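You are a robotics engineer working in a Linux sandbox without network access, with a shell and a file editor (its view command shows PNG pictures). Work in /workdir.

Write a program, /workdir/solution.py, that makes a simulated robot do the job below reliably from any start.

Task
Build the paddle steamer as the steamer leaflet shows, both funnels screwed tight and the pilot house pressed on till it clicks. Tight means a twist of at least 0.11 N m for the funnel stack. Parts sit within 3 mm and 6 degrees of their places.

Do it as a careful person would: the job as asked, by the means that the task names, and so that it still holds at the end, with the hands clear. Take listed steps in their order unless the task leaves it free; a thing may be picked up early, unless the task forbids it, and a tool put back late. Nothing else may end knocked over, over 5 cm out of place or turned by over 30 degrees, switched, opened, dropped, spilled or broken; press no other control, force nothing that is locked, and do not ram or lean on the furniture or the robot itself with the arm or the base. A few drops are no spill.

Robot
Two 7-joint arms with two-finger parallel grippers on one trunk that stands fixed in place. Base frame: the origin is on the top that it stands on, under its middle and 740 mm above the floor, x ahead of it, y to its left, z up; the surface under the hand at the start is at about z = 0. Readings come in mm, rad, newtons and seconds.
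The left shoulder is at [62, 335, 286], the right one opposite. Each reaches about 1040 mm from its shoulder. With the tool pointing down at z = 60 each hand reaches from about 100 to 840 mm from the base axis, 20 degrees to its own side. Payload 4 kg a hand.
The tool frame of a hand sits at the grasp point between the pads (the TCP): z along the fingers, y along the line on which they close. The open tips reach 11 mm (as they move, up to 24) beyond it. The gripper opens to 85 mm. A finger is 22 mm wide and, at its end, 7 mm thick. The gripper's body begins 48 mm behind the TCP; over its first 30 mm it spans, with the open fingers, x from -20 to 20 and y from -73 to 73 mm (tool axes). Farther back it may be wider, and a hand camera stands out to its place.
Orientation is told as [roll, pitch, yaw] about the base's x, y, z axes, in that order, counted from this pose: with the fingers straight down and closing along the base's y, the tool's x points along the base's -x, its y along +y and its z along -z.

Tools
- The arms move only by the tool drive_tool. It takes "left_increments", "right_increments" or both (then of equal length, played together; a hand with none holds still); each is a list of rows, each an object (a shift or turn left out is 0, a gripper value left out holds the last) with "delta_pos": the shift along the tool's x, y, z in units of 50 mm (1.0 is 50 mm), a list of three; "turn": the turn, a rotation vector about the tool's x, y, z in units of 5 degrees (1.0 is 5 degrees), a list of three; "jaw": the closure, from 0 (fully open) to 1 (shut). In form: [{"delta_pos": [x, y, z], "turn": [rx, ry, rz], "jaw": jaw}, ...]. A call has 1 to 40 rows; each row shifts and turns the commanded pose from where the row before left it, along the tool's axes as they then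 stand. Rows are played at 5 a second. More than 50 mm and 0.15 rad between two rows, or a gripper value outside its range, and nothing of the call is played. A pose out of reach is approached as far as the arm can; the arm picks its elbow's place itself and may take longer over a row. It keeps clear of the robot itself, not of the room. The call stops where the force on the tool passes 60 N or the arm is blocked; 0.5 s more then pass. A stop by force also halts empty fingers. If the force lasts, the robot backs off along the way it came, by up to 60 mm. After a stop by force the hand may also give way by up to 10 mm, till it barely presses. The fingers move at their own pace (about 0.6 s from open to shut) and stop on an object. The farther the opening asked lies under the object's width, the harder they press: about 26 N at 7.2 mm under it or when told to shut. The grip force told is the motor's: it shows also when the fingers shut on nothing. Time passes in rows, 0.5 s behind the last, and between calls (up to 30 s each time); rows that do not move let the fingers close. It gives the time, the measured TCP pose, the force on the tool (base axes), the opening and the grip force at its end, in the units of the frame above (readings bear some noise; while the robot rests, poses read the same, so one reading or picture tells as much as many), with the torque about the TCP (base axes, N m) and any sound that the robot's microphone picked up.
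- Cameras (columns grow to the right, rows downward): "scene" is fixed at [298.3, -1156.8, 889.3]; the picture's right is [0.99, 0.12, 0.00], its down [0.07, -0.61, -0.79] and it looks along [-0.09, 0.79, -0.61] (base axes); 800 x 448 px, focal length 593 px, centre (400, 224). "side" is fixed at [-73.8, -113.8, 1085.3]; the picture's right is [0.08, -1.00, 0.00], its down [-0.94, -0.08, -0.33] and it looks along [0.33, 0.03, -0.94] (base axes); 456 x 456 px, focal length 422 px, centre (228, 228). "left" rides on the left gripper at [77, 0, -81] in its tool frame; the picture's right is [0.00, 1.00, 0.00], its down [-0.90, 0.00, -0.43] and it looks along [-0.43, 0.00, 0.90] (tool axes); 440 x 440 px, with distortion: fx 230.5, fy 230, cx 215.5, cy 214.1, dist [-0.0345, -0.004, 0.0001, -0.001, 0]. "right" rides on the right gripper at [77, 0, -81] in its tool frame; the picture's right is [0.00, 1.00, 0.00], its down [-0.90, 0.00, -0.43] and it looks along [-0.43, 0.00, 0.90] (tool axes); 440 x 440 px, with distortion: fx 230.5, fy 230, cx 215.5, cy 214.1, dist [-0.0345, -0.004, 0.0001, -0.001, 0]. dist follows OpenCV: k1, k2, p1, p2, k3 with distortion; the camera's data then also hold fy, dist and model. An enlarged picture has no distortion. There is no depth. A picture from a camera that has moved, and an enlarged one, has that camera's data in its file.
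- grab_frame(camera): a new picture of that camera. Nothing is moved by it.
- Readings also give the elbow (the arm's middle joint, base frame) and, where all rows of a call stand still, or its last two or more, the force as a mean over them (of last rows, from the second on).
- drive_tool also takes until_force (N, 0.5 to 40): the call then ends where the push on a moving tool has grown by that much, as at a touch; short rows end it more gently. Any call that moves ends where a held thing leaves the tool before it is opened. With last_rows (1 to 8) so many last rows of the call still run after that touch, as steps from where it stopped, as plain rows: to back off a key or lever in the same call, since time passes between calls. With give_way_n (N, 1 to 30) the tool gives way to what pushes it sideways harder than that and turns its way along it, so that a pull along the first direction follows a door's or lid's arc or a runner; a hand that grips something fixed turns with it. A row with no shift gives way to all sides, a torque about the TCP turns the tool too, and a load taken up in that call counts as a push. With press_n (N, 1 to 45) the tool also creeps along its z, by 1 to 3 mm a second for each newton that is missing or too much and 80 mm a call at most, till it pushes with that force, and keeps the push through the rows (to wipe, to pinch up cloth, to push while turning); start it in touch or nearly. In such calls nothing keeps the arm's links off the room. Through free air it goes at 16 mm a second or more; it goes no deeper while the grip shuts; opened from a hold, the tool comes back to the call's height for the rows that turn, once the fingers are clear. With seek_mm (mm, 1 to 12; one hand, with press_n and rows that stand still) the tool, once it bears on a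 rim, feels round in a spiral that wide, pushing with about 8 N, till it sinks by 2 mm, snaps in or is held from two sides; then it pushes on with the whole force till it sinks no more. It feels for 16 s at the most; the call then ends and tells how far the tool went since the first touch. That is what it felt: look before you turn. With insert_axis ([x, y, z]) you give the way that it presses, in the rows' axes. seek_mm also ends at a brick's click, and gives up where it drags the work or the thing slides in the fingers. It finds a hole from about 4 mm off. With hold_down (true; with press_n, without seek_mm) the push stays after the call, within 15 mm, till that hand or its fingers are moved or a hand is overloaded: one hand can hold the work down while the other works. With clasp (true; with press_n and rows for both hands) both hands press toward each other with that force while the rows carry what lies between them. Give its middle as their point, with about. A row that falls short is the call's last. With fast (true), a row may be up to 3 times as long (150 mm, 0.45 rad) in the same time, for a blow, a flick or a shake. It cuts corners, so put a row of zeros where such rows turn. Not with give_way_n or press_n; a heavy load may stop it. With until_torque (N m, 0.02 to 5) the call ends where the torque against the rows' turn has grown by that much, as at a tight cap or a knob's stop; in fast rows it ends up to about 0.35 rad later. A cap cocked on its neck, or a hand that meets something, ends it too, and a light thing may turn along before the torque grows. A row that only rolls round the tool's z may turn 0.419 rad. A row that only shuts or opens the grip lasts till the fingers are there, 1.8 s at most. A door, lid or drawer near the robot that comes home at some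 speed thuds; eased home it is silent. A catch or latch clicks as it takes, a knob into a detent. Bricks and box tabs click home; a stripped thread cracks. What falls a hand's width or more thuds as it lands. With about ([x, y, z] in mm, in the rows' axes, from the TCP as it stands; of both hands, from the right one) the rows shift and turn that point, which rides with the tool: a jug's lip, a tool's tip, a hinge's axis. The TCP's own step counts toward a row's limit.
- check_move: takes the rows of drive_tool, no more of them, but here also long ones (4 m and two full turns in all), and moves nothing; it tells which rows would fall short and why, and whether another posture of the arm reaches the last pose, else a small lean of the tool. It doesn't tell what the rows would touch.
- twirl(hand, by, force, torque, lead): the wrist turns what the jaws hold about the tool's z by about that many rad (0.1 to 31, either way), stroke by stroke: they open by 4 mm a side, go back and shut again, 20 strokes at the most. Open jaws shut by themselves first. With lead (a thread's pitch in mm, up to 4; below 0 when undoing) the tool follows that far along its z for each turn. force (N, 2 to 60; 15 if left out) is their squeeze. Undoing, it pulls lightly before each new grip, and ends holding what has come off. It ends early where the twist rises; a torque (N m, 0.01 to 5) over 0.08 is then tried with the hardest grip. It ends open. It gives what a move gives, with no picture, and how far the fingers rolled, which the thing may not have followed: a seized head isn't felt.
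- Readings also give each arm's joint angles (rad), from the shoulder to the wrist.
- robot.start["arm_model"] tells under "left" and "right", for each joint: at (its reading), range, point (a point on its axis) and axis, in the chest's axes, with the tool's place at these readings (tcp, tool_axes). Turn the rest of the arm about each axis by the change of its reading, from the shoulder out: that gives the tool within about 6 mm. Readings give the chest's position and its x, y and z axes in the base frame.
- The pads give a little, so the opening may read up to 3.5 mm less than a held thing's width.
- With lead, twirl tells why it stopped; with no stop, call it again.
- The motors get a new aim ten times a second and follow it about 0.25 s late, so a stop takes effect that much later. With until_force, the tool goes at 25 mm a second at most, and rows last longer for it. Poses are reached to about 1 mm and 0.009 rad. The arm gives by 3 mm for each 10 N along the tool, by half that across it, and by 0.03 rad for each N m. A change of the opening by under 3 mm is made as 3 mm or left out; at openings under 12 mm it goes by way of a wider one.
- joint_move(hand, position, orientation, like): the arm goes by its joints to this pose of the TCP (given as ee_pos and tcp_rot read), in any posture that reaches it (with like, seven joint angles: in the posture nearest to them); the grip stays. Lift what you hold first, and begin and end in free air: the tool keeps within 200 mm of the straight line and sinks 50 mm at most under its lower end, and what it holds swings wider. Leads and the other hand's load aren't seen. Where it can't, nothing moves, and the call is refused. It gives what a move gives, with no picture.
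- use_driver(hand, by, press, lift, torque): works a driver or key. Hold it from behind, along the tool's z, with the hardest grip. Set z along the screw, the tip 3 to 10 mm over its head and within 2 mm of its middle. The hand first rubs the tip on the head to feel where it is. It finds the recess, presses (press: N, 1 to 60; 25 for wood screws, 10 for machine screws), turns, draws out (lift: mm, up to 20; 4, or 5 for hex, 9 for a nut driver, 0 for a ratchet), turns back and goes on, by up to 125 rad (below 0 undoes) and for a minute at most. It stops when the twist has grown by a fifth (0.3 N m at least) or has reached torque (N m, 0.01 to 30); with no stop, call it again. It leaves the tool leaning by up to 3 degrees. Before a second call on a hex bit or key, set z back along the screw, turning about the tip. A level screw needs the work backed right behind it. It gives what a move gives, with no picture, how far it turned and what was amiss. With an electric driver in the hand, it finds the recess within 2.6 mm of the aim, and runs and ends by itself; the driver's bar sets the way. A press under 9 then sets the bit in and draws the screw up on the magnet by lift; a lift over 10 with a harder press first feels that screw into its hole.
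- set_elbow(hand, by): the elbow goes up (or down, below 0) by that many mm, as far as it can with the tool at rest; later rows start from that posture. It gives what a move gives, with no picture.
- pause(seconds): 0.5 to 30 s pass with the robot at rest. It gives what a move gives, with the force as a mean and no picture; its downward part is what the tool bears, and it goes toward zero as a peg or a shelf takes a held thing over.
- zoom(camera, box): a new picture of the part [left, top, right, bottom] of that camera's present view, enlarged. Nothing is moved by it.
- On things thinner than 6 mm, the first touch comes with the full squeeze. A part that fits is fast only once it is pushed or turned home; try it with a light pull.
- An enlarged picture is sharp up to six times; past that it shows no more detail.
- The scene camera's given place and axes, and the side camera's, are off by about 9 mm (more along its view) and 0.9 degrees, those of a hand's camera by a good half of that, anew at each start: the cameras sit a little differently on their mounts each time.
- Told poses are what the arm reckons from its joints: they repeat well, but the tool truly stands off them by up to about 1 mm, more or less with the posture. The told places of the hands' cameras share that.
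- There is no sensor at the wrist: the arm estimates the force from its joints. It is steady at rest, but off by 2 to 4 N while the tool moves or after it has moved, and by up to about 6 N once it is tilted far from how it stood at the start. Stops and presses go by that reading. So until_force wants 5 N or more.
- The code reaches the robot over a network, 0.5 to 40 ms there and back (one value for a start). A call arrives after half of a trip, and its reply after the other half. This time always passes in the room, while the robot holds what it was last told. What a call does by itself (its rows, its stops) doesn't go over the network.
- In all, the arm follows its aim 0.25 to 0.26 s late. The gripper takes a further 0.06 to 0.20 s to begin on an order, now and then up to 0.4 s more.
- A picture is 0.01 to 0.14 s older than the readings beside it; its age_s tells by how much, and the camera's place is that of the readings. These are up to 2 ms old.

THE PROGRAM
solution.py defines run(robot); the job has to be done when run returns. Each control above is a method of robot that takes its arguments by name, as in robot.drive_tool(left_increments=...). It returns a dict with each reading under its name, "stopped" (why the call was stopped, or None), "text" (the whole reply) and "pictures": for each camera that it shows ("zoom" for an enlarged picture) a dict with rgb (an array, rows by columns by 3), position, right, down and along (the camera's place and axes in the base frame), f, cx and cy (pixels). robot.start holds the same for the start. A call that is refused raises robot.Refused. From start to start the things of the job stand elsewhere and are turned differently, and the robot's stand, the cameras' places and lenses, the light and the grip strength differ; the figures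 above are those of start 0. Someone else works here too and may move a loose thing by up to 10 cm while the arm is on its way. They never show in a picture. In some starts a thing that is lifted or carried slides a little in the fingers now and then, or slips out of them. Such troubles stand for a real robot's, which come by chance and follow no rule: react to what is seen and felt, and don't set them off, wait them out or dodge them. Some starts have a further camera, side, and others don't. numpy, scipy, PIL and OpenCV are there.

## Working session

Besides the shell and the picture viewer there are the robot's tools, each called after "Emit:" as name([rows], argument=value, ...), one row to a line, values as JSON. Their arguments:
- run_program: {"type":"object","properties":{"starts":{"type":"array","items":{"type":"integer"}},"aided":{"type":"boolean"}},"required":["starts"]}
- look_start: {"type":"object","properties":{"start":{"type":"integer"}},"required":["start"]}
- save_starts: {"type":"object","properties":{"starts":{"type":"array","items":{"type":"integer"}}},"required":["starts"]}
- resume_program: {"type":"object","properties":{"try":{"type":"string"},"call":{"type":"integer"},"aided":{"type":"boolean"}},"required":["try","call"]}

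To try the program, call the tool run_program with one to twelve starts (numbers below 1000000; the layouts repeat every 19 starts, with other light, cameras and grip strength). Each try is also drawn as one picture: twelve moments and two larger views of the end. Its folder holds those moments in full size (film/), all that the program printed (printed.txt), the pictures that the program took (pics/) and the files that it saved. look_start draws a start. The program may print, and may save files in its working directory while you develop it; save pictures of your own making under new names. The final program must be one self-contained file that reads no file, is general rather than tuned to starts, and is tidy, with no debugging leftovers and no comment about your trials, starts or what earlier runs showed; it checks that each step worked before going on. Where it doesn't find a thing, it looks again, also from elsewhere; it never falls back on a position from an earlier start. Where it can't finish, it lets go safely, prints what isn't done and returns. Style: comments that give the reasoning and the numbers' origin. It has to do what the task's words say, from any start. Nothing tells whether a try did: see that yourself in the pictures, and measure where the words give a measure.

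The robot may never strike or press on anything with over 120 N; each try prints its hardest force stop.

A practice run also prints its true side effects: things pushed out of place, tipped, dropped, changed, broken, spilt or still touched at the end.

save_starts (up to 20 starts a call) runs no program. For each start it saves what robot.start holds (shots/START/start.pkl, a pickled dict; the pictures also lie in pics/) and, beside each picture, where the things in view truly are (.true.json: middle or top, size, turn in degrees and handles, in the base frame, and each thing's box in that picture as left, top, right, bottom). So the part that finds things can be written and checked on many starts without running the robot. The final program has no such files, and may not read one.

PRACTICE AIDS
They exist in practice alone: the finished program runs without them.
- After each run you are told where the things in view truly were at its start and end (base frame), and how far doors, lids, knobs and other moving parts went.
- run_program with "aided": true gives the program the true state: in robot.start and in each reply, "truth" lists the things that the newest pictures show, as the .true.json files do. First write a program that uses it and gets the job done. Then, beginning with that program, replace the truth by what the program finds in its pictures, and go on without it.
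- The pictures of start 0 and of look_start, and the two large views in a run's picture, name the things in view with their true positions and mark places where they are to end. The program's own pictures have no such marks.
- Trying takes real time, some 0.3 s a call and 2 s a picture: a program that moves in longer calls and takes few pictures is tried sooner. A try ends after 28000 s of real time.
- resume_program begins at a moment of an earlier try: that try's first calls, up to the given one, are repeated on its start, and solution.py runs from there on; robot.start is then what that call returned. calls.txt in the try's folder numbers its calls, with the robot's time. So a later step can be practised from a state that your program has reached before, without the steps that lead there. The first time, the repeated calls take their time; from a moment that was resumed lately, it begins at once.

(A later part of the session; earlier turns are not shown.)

```bash
cd /workdir && ls && wc -l src/*.py && cat dev/why.py
```

```text
__pycache__
dev
pics
runs
shots
solution.py
src
start0
v
   162 src/a_geometry.py
   172 src/b_shape.py
   175 src/c_parts.py
   291 src/d_vision.py
   313 src/e_arm.py
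   191 src/f_world.py
   130 src/g_plan.py
   205 src/h_eyes.py
   419 src/i_build.py
  2058 total
# why.py run state KIND: where the planner's candidates die
import sys; sys.path.insert(0,'/workdir/dev')
from lib import *
R=Run(sys.argv[1]); b=builder(R,int(sys.argv[2])); kind=KS[sys.argv[3]]
th=[t for t in b.things if t.kind is kind and t.seat is None][int(sys.argv[4]) if len(sys.argv)>4 else 0]; th.lost=False
for t in b.things:
    if t.seat is None: print(t.kind.name,t.middle.round(1),'tilt',degrees_between(t.pose[:3,2],Z).round(1),'yaw',np.degrees(np.arctan2(t.pose[1,0],t.pose[0,0])).round(),'LOST'*t.lost,end='; ')
print()
th.pose=tidied(kind,th.pose)
tools,widths,costs=grips(kind); picks=th.pose@tools
keep=(tilt(picks)<62)&(np.abs(picks[:,2,1])<.45); picks,widths=picks[keep],widths[keep]
for a in b.arms:
    sol=b.solids(a,th); high=risen(picks,hand_balls(FULL_OPEN),b.top+30)
    q,c=a.postures(np.stack([high,nudged(picks,difference(high,picks)/2),picks],1),sol)
    hc=a.hand_clearance(high,hand_balls(40),sol)>8
    room=np.zeros(len(picks))
    for w in np.unique(widths): room[widths==w]=np.minimum(room_round(picks[widths==w],w,sol+a.column),room_round(picks[widths==w],w+4,sol+a.column))
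    ok=np.isfinite(c)
    print(a.name,len(picks),'posture',ok.sum(),'high',hc.sum(),'room',(room>1.5).sum(),'best room',room.max().round(1),'posture&high',(ok&hc).sum(),'best room then',room[ok&hc].max(initial=-99).round(1),'all',(ok&hc&(room>1.5)).sum(), 'tilts',np.unique(tilt(picks[ok&hc&(room>1.5)]).round(-1)))
```

```bash
cd /workdir && cat src/a_geometry.py src/b_shape.py src/c_parts.py
```

```text
import collections
import contextlib
import copy
import functools
import itertools

import cv2
import numpy as np
from scipy import ndimage
from scipy.spatial.transform import Rotation

X, Y, Z = np.eye(3)
rad = np.radians


# ----------------------------------------------------------------------------------------------
# Geometry. Lengths are in mm; a pose is a 4 x 4 matrix, and most helpers take stacks of them.
# ----------------------------------------------------------------------------------------------

def norm(v):
    return np.linalg.norm(v, axis=-1)


def unit(v):
    return v / np.maximum(norm(v), 1e-9)[..., None]


def wrap(angle):
    return (angle + np.pi) % (2 * np.pi) - np.pi


def rot(axis, angle):
    """Rotation matrices about one axis."""
    k = np.cross(np.eye(3), unit(np.asarray(axis, float)))
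    angle = np.asarray(angle, float)[..., None, None]
    return np.eye(3) + np.sin(angle) * k + (1 - np.cos(angle)) * (k @ k)


def pose(position=(0, 0, 0), axes=np.eye(3)):
    position, axes = np.asarray(position, float), np.asarray(axes, float)
    out = np.zeros(np.broadcast_shapes(position.shape[:-1], axes.shape[:-2]) + (4, 4))
    out[..., :3, :3], out[..., :3, 3], out[..., 3, 3] = axes, position, 1
    return out


def inverse(T):
    return np.linalg.inv(T)


def apply(T, points):
    return points @ np.swapaxes(T[..., :3, :3], -1, -2) + T[..., None, :3, 3]


def shifted(T, offset):
    return pose(offset) @ T


def nudged(T, step):
    """T moved by step[:3] and turned about its own origin by the rotation vector step[3:]."""
    return pose(T[..., :3, 3] + step[..., :3], Rotation.from_rotvec(step[..., 3:]).as_matrix() @ T[..., :3, :3])


def difference(A, B):
    """The step that nudges B onto A."""
    turn = Rotation.from_matrix(A[..., :3, :3] @ np.swapaxes(B[..., :3, :3], -1, -2)).as_rotvec()
    return np.concatenate([A[..., :3, 3] - B[..., :3, 3], turn], -1)


def swing(a, b):
    """The smallest rotation that turns the direction a onto b."""
    axis = np.cross(a, b)
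    return rot(axis if norm(axis) > 1e-6 else np.cross(a, [0.6, 0.8, 0.1]), np.arctan2(norm(axis), np.dot(a, b)))


def degrees_between(a, b):
    return np.degrees(np.arccos(np.clip(np.sum(unit(a) * unit(b), -1), -1, 1)))


class Solids:
    """A set of boxes and (elliptic) cylinders, for clearances and for lines of sight."""

    def __init__(self, poses=(), halves=(), round_=()):
        self.poses = np.reshape(np.array(poses, float), (-1, 4, 4))
        self.halves = np.reshape(np.array(halves, float), (-1, 3))
        self.round = np.array(round_, bool)

    def __add__(self, other):
        return Solids(np.concatenate([self.poses, other.poses]), np.concatenate([self.halves, other.halves]),
                      np.concatenate([self.round, other.round]))

    def at(self, T):
        return Solids(T @ self.poses, self.halves, self.round)

    def only(self, keep):
        return Solids(self.poses[keep], self.halves[keep], self.round[keep])

    def local(self, points):
        """The points in each solid's own frame: (..., solids, 3)."""
        axes = self.poses[:, :3, :3]
        flat = points @ axes.transpose(1, 0, 2).reshape(3, -1)
        return flat.reshape(points.shape[:-1] + (len(axes), 3)) - np.einsum('si,sij->sj', self.poses[:, :3, 3], axes)

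    def distances(self, points):
        """Signed distance of each point from each solid."""
        p = np.abs(self.local(points))
        x, y, z = np.moveaxis(p - self.halves, -1, 0)
        a, b = self.halves[:, 0], self.halves[:, 1]
        u, v = p[..., 0] / a, p[..., 1] / b + 1e-9
        size = np.hypot(u, v)
        side = np.where(self.round, size * (size - 1) / np.hypot(u / a, v / b),
                        np.hypot(np.maximum(x, 0), np.maximum(y, 0)) + np.minimum(np.maximum(x, y), 0))
        return np.hypot(np.maximum(side, 0), np.maximum(z, 0)) + np.minimum(np.maximum(side, z), 0)

    def clearance(self, points, radii=0.0, reach=40.0):
        """For each ball its distance from the nearest solid, counted up to reach."""
        flat = points.reshape(-1, 3)
        radii = np.broadcast_to(radii, points.shape[:-1]).ravel()
        best = np.full(len(flat), float(reach))
        extents = np.einsum('sij,sj->si', np.abs(self.poses[:, :3, :3]), self.halves) + reach
        low, high = (flat - radii[:, None]).T.copy(), (flat + radii[:, None]).T.copy()
        for k, (centre, extent) in enumerate(zip(self.poses[:, :3, 3], extents)):
            near = np.flatnonzero(low[2] < centre[2] + extent[2])
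            for i in (0, 1):
                near = near[(low[i, near] < centre[i] + extent[i]) & (high[i, near] > centre[i] - extent[i])]
            if len(near):
                best[near] = np.minimum(best[near], self.only([k]).distances(flat[near])[:, 0] - radii[near])
        return best.reshape(points.shape[:-1])

    def near(self, eye, points):
        """The solids that may lie between the eye and the points, judged by their bounding balls."""
        if not len(points):
            return Solids()
        middle = points.mean(0)
        way, centres = eye - middle, self.poses[:, :3, 3] - middle
        off = centres - np.clip(centres @ way / (way @ way), 0, 1)[:, None] * way
        return self.only(norm(off) < norm(self.halves) + norm(points - middle).max())

    def hide(self, eye, points, shrink=0.0):
        """Which of the points cannot be seen from the eye."""
        halves = self.halves - shrink
        keep = (halves > 0).all(1)
        solids, halves = self.only(keep), halves[keep]
        start = solids.local(points) / halves
        way = solids.local(eye) / halves - start + 1e-9
        t0, t1 = (-1 - start) / way, (1 - start) / way
        enter, leave = np.minimum(t0, t1), np.maximum(t0, t1)
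        a = (way[..., :2] ** 2).sum(-1)
        b = (way[..., :2] * start[..., :2]).sum(-1)
        root = np.sqrt(np.maximum(b * b - a * ((start[..., :2] ** 2).sum(-1) - 1), 0))
        enter = np.maximum(enter.max(-1), np.where(solids.round, (-b - root) / a, 0))
        leave = np.minimum(leave.min(-1), np.where(solids.round, (-b + root) / a, 1))
        return (np.maximum(enter, 0) < np.minimum(leave, 1)).any(-1)


def block(low, high, round_=False):
    low, high = np.array(low, float), np.array(high, float)
    return Solids(pose((low + high) / 2), (high - low) / 2, [round_])


def rod(a, b, radius):
    return Solids(pose((a + b) / 2, swing(Z, unit(b - a))), [radius, radius, norm(b - a) / 2], [True])


# ----------------------------------------------------------------------------------------------
# Shapes. A part is a list of pieces; its edges and its coloured surface follow from that list.
# ----------------------------------------------------------------------------------------------

class Piece:
    """A box or a cylinder that runs along its own z from z0 to z1. taper scales its top face.
    A piece of paint (a window, the mouth of a hole) shows in pictures but is not in the way."""

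    def __init__(self, colour, x, y, z0, z1, half_x, half_y, round_, taper=(1, 1), axes=np.eye(3), paint=False):
        self.colour, self.round, self.paint = colour, round_, paint
        self.pose = pose(axes=axes) @ pose([x, y, (z0 + z1) / 2])
        self.half = np.array([half_x, half_y, (z1 - z0) / 2], float)
        self.taper = np.array(taper, float)
        self.runs_into = {}  # the next sections of a turned part, below (-1) and above (1)

    def at(self, T):
        piece = copy.copy(self)
        piece.pose = T @ self.pose
        return piece

    def section(self, z):
        return self.half[:2] * (1 + (self.taper - 1) * (z[..., None] / self.half[2] + 1) / 2)

    def contains(self, points):
        p = apply(inverse(self.pose), points)
        uv = np.abs(p[:, :2]) / np.maximum(self.section(p[:, 2]), 1e-6)
        return (np.abs(p[:, 2]) < self.half[2]) & ((norm(uv) if self.round else uv.max(1)) < 1)

    def wall(self, uv, outward, z):
        """Points and normals of the side wall, at the places uv of the unit outline."""
        size = np.maximum(self.section(z), 1e-3)
        flat = unit(outward / size)
        slope = (flat * uv * self.half[:2] * (self.taper - 1)).sum(-1) / (2 * self.half[2])
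        return np.c_[uv * size, z], unit(np.c_[flat, -slope])

    def outline(self, step):
        """Places round the unit outline, their outward directions and their spacing in mm."""
        if self.round:
            count = max(12, 4 * round(np.pi * self.half[:2].mean() / 2 / step))
            angle = (np.arange(count) + 0.5) * 2 * np.pi / count
            uv = np.c_[np.cos(angle), np.sin(angle)]
            return uv, uv, norm(uv[:, ::-1] * self.half[:2]) * 2 * np.pi / count
        rows = []
        for axis, sign in itertools.product((0, 1), (-1, 1)):
            along = spread(1, step / self.half[1 - axis])
            outward = sign * np.eye(2)[axis]
            rows += [(*(outward + t * np.eye(2)[1 - axis]), *outward, 2 * self.half[1 - axis] / len(along))
                     for t in along]
        rows = np.array(rows)
        return rows[:, :2], rows[:, 2:4], rows[:, 4]

    def edges(self, step):
        """Rows of (point, the normals of the two faces that meet there), and which of them are soft:
        mere bends in a turned part, which show only where they form its outline."""
        uv, outward, _ = self.outline(step)
        rows, soft = [], []
        for sign in (-1, 1):
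            points, normals = self.wall(uv, outward, np.full(len(uv), sign * self.half[2]))
            other = self.runs_into.get(sign)
            beyond = other.wall(uv, outward, np.zeros(len(uv)))[1] if other else np.tile(sign * Z, (len(uv), 1))
            rows.append(np.stack([points, normals, beyond], 1))
            soft += [bool(other) and other.colour == self.colour] * len(uv)
        if not self.round:
            z = spread(self.half[2], step)
            for corner in itertools.product((-1, 1), (-1, 1)):
                uv = np.tile(corner, (len(z), 1))
                points, first = self.wall(uv, uv * [1, 0], z)
                rows.append(np.stack([points, first, self.wall(uv, uv * [0, 1], z)[1]], 1))
        rows = np.concatenate(rows) @ self.pose[:3, :3].T
        rows[:, 0] += self.pose[:3, 3]
        return rows, np.pad(soft, (0, len(rows) - len(soft)))

    def surface(self, step):
        """Points, normals and areas that cover the piece."""
        uv, outward, length = self.outline(step)
        levels = spread(self.half[2], step)
        rows = [np.c_[np.hstack(self.wall(uv, outward, np.full(len(uv), z))), length * 2 * self.half[2] / len(levels)]
                for z in levels]
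        for sign in (-1, 1):
            size = self.section(np.array(sign * self.half[2]))
            xy = np.array(list(itertools.product(spread(size[0], step), spread(size[1], step))))
            area = 4 * size.prod() / len(xy)
            xy = xy[norm(xy / np.maximum(size, 1e-6)) < (1 if self.round else 2)]
            rows.append(np.c_[xy, np.tile([sign * self.half[2], 0, 0, sign, area], (len(xy), 1))])
        rows = np.concatenate(rows)
        return apply(self.pose, rows[:, :3]), rows[:, 3:6] @ self.pose[:3, :3].T, rows[:, 6]


def spread(half, step):
    """The middles of equal cells, about step long, that fill the range from -half to half."""
    count = max(1, round(2 * half / step))
    return ((np.arange(count) + 0.5) / count * 2 - 1) * half


def box(colour, x0, x1, y0, y1, z0, z1, **more):
    return Piece(colour, (x0 + x1) / 2, (y0 + y1) / 2, z0, z1, abs(x1 - x0) / 2, abs(y1 - y0) / 2, False, **more)


def turned(colours, profile, x=0, y=0, **more):
    """A part off the lathe, from its (z, radius) profile; in one colour, or with one for each section."""
    pieces = [Piece(colour, x, y, z0, z1, r0, r0, True, (r1 / r0, r1 / r0), **more)
              for colour, (z0, r0), (z1, r1) in zip(np.resize(colours, len(profile)), profile, profile[1:])]
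    for below, above in zip(pieces, pieces[1:]):
        below.runs_into[1], above.runs_into[-1] = above, below
    return pieces


class Shape:
    """What the cameras can see of a part, and what is in the way of the hand."""

    def __init__(self, pieces, step):
        self.pieces, self.step = pieces, step
        bodies = [p for p in pieces if not p.paint]
        self.solids = Solids([p.pose for p in bodies], [p.half * [*np.maximum(p.taper, 1), 1] for p in bodies],
                             [p.round for p in bodies])
        self.core = Solids(self.solids.poses, [p.half * [*np.minimum(p.taper, 1), 1] for p in bodies],
                           self.solids.round)
        self.outlines = [(p.colour, p.edges(step)[0][:, 0]) for p in bodies]
        edges, skin = [], []
        for piece in pieces:
            rows, soft = piece.edges(step)
            p, a, b = rows[:, 0], 0.2 * rows[:, 1], 0.2 * rows[:, 2]
            # No edge shows where a face runs on into another piece of the same colour.
            alike = [other for other in pieces if other is not piece and other.colour == piece.colour]
            seam = self.inside(p + 0.5 * a - 2 * b, alike) | self.inside(p + 0.5 * b - 2 * a, alike)
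            keep = ~self.inside(p + a + b, bodies) if piece.paint else soft | ~seam
            edges.append((rows[keep], soft[keep], np.full(keep.sum(), piece.colour)))
            points, normals, areas = piece.surface(2 * step)
            bare = ~self.inside(points + 0.03 * normals, [other for other in pieces if other is not piece])
            skin.append((points[bare], normals[bare], areas[bare], np.full(bare.sum(), piece.colour)))
        self.edges, self.soft, self.edge_colours = map(np.concatenate, zip(*edges))
        self.points, self.normals, self.areas, self.colours = map(np.concatenate, zip(*skin))
        self.corners = self.edges[:, 0]
        self.middle = (self.corners.min(0) + self.corners.max(0)) / 2
        self.radius = norm(self.corners - self.middle).max()
        limbs = [(piece.pose, z, piece.section(z)[0], piece.half[0] * (piece.taper[0] - 1) / (2 * piece.half[2]),
                  piece.colour) for piece in bodies if piece.round and piece.half[0] == piece.half[1]
                 for z in spread(piece.half[2], step)]
        self.limbs = [np.array(column) for column in zip(*limbs)]

    @staticmethod
    def inside(points, pieces):
        return np.any([np.zeros(len(points), bool)] + [piece.contains(points) for piece in pieces], 0)

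    def contour(self, eye):
        """The edges that face an eye (in the part's frame): points, tangents, outward directions
        (zero for a crease between two visible faces) and colours."""
        points, first, second = np.moveaxis(self.edges, 1, 0)
        sight = unit(eye - points)
        facing = np.stack([(first * sight).sum(1), (second * sight).sum(1)])
        outward = (first + second) * (facing.min(0) < 0)[:, None]
        keep = np.where(self.soft, facing.prod(0) < 0, facing.max(0) > 0.12)
        out = [[points[keep]], [unit(np.cross(first, second))[keep]], [outward[keep]], [self.edge_colours[keep]]]
        if self.limbs:
            # The outline of a turned piece lies where its normal is square to the line of sight.
            poses, z, radius, slope, colours = self.limbs
            local = np.einsum('nij,ni->nj', poses[:, :3, :3], eye - poses[:, :3, 3])
            cosine = (radius - slope * (z - local[:, 2])) / np.maximum(norm(local[:, :2]), 1e-6)
            keep = np.abs(cosine) < 0.9
            for sign in (-1, 1):
                angle = np.arctan2(local[:, 1], local[:, 0]) + sign * np.arccos(np.clip(cosine, -1, 1))
                radial = np.c_[np.cos(angle), np.sin(angle), 0 * angle]
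                rows = np.stack([radial * radius[:, None] + z[:, None] * Z, unit(radial * slope[:, None] + Z), radial])
                rows = np.einsum('nij,knj->kni', poses[:, :3, :3], rows)
                rows[0] += poses[:, :3, 3]
                for target, column in zip(out, [*rows, colours]):
                    target.append(column[keep])
        points, tangents, outward, colours = map(np.concatenate, out)
        seen = ~self.core.hide(eye, points, 0.25)
        return points[seen], tangents[seen], outward[seen], colours[seen]


# ----------------------------------------------------------------------------------------------
# The kit. All sizes are measured on the parts; their places and their order are the leaflet's.
# A part's x runs towards the bow and its z upwards, as it sits in the finished steamer.
# ----------------------------------------------------------------------------------------------

TABLE, BOARD, BLUE, WHITE, WOOD, ORANGE, YELLOW, RED, BROWN, BLACK, PANE = range(11)
POSTS = (-54, -2)  # the two threaded posts along the hull, 10 mm thick
POST_TOP = 108.2
THREAD_PITCH = 3.0
LEVELS = np.array([0.0, 9.0, 17.0, 24.0])  # the heights of the table, the boards, their rails and the hull
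ALONG_Y = rot(X, -np.pi / 2)
QUARTERS = rot(Z, rad([0, 90, 180, 270]))
ANY_TURN = rot(Z, rad(np.arange(0, 360, 15)))
HALF_TURNS = np.array([np.eye(3), rot(Z, np.pi), rot(X, np.pi), rot(Y, np.pi)])


class Pinch:
    """Two opposite faces that the jaws can hold. They close along the y of axes; places (x, z) are where
    the pads can touch, and aims are the places at which the finger tips are aimed. A hold has to cover
    at least that share of the places that a pad can cover. leans: the fingers' angles from straight down."""

    def __init__(self, width, places, aims, axes=np.eye(3), least=0.2, leans=range(0, 360, 15)):
        self.width, self.least = width, least
        self.tools = np.concatenate([axes @ rot(Y, rad(leans)) @ flip for flip in HALF_TURNS[2:]])
        self.places, self.aims = (np.array([(x, 0, z) for x in xs for z in zs], float) @ axes.T
                                  for xs, zs in (places, aims))


class Kind:
    """A kind of part.
    colour     what to look for first
    rests      the directions that can point up when it lies, by how many quarter turns they are from upright
    same       turns about its middle that change nothing; alike: turns that change little in a picture
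    seatings   turns that it may have on its seat
    entry      how far above its seat it first meets the posts, peg or socket that guide it"""

    def __init__(self, name, pieces, step, colour, rests, pinches=(), same=HALF_TURNS[:1], alike=HALF_TURNS[:1],
                 entry=0.0):
        self.name, self.colour, self.rests, self.pinches, self.entry = name, colour, rests, pinches, entry
        self.shape = Shape(pieces, step)
        self.round = len(same) >= len(ANY_TURN)
        middle = self.shape.middle * (Z if self.round else 1)
        self.same, self.alike = (pose(middle - turns @ middle, turns) for turns in (same, alike))
        self.seatings = self.same


def mouth(radius, z, x=0, y=0, colour=BLACK):
    return turned(colour, [(z - 0.05, radius), (z + 0.05, radius)], x, y, paint=True)


def peg(radius, z0, z1, x, y=0, chamfer=1.5):
    return turned(WOOD, [(z0, radius), (z1 - chamfer, radius), (z1, radius - min(chamfer, 1.4))], x, y)


def round_pinches(width, z0, z1, **more):
    return [Pinch(width, ([0], np.arange(z0, z1 + 0.1)), ([0], np.arange(z0 + 2, z1, 5.0)), axes, 0.45, **more)
            for axes in ANY_TURN[:12]]


def end_pinch(z0, z1, radius):
    """Holds a lying round part by its two ends, to fetch it away from a wall."""
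    pinch = Pinch(z1 - z0, (spread(radius, 2), spread(radius, 2)), ([0], [-3]), rot(X, np.pi / 2), least=0.6)
    pinch.places[:, 2] = pinch.aims[:, 2] = (z0 + z1) / 2
    return pinch


def hull_kind():
    pieces = [box(BLUE, -92.2, 87.5, -38, 38, 0, 24), Piece(BLUE, 87.5, 0, 0, 24, 72.5, 38, True), *peg(3, 24, 34, 144)]
    for side in (-1, 1):
        pieces += [box(BLUE, -160, -92.2, side * 24.2, side * 38, 0, 24), *mouth(10.2, 24, 106, side * 16, BLUE)]
        pieces += [Piece(WOOD, -135.3 + x, side * 31, 24, 41, 5.1, 7, False, (0.65, 1)) for x in (-8.65, 8.65)]
    for x in POSTS:
        pieces += peg(5, 24, POST_TOP, x, chamfer=3.3)
    return Kind("hull", pieces, 3, BLUE, [[Z]], alike=HALF_TURNS[:2])


def storey_kind(name, colour, size, seat, nose=0.0, panes=None, more=()):
    """A block or a deck that slides down over both posts. panes: count, spacing, width, foot and head."""
    (a, b), height, holes = np.array(size[:2]) / 2, size[2], [x - seat[0] for x in POSTS]
    pieces = [box(colour, -a, a - nose, -b, b, 0, height), *more]
    pieces += [piece for x in holes for z in (0, height) for piece in mouth(5.4, z, x)]
    places, aims = spread(a, 3), np.arange(-32.0, 33, 8)
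    pinches = [Pinch(2 * b, (places[places < a - nose], spread(height / 2, 1.5) + height / 2),
                     (aims, np.arange(height - 5.0, 0, -10)), least=0.15)]
    if nose:
        pieces.append(Piece(colour, a - nose, 0, 0, height, nose, b, True))
        return Kind(name, pieces, 3, colour, [[Z]], pinches, alike=HALF_TURNS[:2], entry=POST_TOP - seat[2])
    count, spacing, width, foot, head = panes
    pieces += [box(PANE, x - width / 2, x + width / 2, y - 0.05, y + 0.05, foot, head, paint=True)
               for x in spread(count * spacing / 2, spacing) for y in (-b, b)]
    # A block that has tumbled is righted by way of standing on its end, held near the other end.
    ends = [-a + 20, a - 20]
    pinches += [Pinch(2 * b, (places, spread(height / 2, 3) + height / 2), (ends, [height / 2])),
                Pinch(height, (places, spread(b, 3)), (ends, [0]), rot(X, np.pi / 2))]
    pinches[-1].places[:, 2] = pinches[-1].aims[:, 2] = height / 2
    return Kind(name, pieces, 3, colour, [[Z], [X, -X], [Y, -Y, -Z]], pinches, alike=HALF_TURNS,
                entry=POST_TOP - seat[2])


def wheel_kind():
    pieces = [box(RED, -25, 25, -22, 22, -1.9, 1.9, axes=rot(Y, rad(22.5 + 45 * k))) for k in range(4)]
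    pieces += turned(RED, [(-22, 12.2), (22, 12.2)], axes=ALONG_Y)
    pieces += turned(WOOD, [(-38, 2.1), (-37, 3), (-22, 3)], axes=ALONG_Y)
    pieces += turned(WOOD, [(22, 3), (37, 3), (38, 2.1)], axes=ALONG_Y)
    # It is held across its diameter, where each pad lies on the edges of two paddles. Where it lies too
    # close to a wall for that, it is first fetched out by the ends of its axle.
    ends = Pinch(76, ([-1, 1], [-1, 1]), ([0], [-3]), least=0.9)
    across = Pinch(47.6, (spread(22, 3), [-9.5, 9.5]), ([0], [-9, 0]), QUARTERS[1], least=0.7)
    spins = rot(Y, rad(np.arange(0, 360, 15)))
    spins = np.concatenate([spins, spins @ HALF_TURNS[1]])
    kind = Kind("paddle wheel", pieces, 2, RED, [[Z], [0.82 * Y + 0.57 * Z]], [across, ends], same=spins[::3],
                alike=rot(Y, rad([0, 15, -15])), entry=19)
    kind.seatings = pose(axes=spins)
    return kind


def barrel_kind():
    half = [(6, 10.7), (8, 10.15), (14, 9.4), (15, 8.5)]
    pieces = turned([BROWN, BROWN, BLACK, BROWN, BROWN, BLACK, BROWN, BROWN],
                    [(-z, radius) for z, radius in reversed(half)] + [(0, 11.3)] + half)
    return Kind("barrel", pieces, 1.5, BROWN, [[Z, -Z], [X]], [*round_pinches(22.4, -6, 6), end_pinch(-15, 15, 6)],
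                same=np.concatenate([ANY_TURN, ANY_TURN @ HALF_TURNS[2]]),
                alike=np.concatenate([HALF_TURNS[:1], ANY_TURN[:12:3] @ rot(Y, np.pi / 2)]), entry=5.5)


def funnel_kind():
    pieces = turned([BLACK, RED, BLACK, BLACK, BLACK, BLACK],
                    [(0, 11), (36, 11), (42, 11.1), (44, 11.1), (49.7, 13), (52.2, 13), (53, 12.5)]) + mouth(5.35, 0)
    # It is held aslant by its shaft to stand it up, and from above by its crown to screw it on.
    pinches = round_pinches(22, 8, 42, leans=np.r_[30:151:15, 210:331:15]) + round_pinches(26, 44, 53, leans=[0])
    return Kind("funnel", pieces, 1.5, RED, [[Z], [unit(X + 0.04 * Z)], [-Z]], [*pinches, end_pinch(0, 53, 8)], same=ANY_TURN,
                alike=HALF_TURNS[::2], entry=12)


def house_kind():
    pieces = [box(WHITE, -13, 13, -13, 13, 0, 26), box(RED, -14.9, 14.9, -14.9, 14.9, 26, 30), *mouth(4.9, 0)]
    pieces += [box(PANE, -9, 9, 12.95, 13.05, 12, 22, paint=True, axes=axes) for axes in QUARTERS]
    pinches = [Pinch(30, (spread(15, 2), [26.5, 28, 29.5]), ([-8, 0, 8], [28, 18]), axes) for axes in QUARTERS[:2]]
    return Kind("pilot house", pieces, 1.5, RED, [[Z], [unit(X + 0.07 * Z)], [-Z]], pinches, same=QUARTERS, entry=9)


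def flagstaff_kind():
    pieces = turned(WOOD, [(0, 7), (16, 7), (19.2, 2.5), (70, 2.5)]) + mouth(3.25, 0)
    pieces.append(box(RED, 52.5, 68, -1, 1, 2.5, 23.8, taper=(0.02, 1), axes=rot(Y, -np.pi / 2)))
    return Kind("flagstaff", pieces, 1.5, WOOD, [[Z], [Y, -Y, -X]], round_pinches(14, 0, 16),
                alike=QUARTERS, entry=10)


def board_kind():
    pieces = [box(BOARD, -130, 130, -140, 140, 0, 9), *peg(3, 9, 18, 85, 95)]
    pieces += [box(WOOD, x - 4.5, x + 4.5, -45, 35, 9, 17) for x in (-40, 45)]
    return Kind("board", pieces, 6, BOARD, [[Z]], alike=QUARTERS)


HULL, TRAY, WHEEL, BARREL = hull_kind(), board_kind(), wheel_kind(), barrel_kind()
FUNNEL, HOUSE, FLAGSTAFF = funnel_kind(), house_kind(), flagstaff_kind()
SEATS = {"saloon": (-7, 0, 24), "deck": (-4.5, 0, 54), "berth": (-8, 0, 62), "roof": (-3, 0, 88)}
SALOON = storey_kind("saloon block", WHITE, (140, 52, 30), SEATS["saloon"], panes=(6, 22, 12, 13, 25))
DECK = storey_kind("promenade deck", ORANGE, (165, 60, 8), SEATS["deck"], nose=18.4)
BERTH = storey_kind("berth block", YELLOW, (124, 42, 26), SEATS["berth"], panes=(5, 24, 11, 11, 21))
ROOF = storey_kind("roof", RED, (150, 56, 8), SEATS["roof"], nose=17.2, more=peg(4, 8, 17, 47))


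@functools.cache
def steamer_kind(parts):
    """The hull with parts that are built in, as one rigid shape."""
    pieces = HULL.shape.pieces + [piece.at(part.seat) for part in parts for piece in part.kind.shape.pieces]
    return Kind("steamer", pieces, HULL.shape.step, BLUE, HULL.rests, alike=HALF_TURNS[:2])


# The leaflet's steps in their order, with each part's seat in the hull's frame.
STEPS = [(BARREL, (106, 16, 33.5)), (BARREL, (106, -16, 33.5)), (WHEEL, (-135.3, 0, 30)),
         (SALOON, SEATS["saloon"]), (DECK, SEATS["deck"]), (BERTH, SEATS["berth"]), (ROOF, SEATS["roof"]),
         (FUNNEL, (POSTS[0], 0, 96)), (FUNNEL, (POSTS[1], 0, 96)), (FLAGSTAFF, (144, 0, 24)), (HOUSE, (44, 0, 96))]
```

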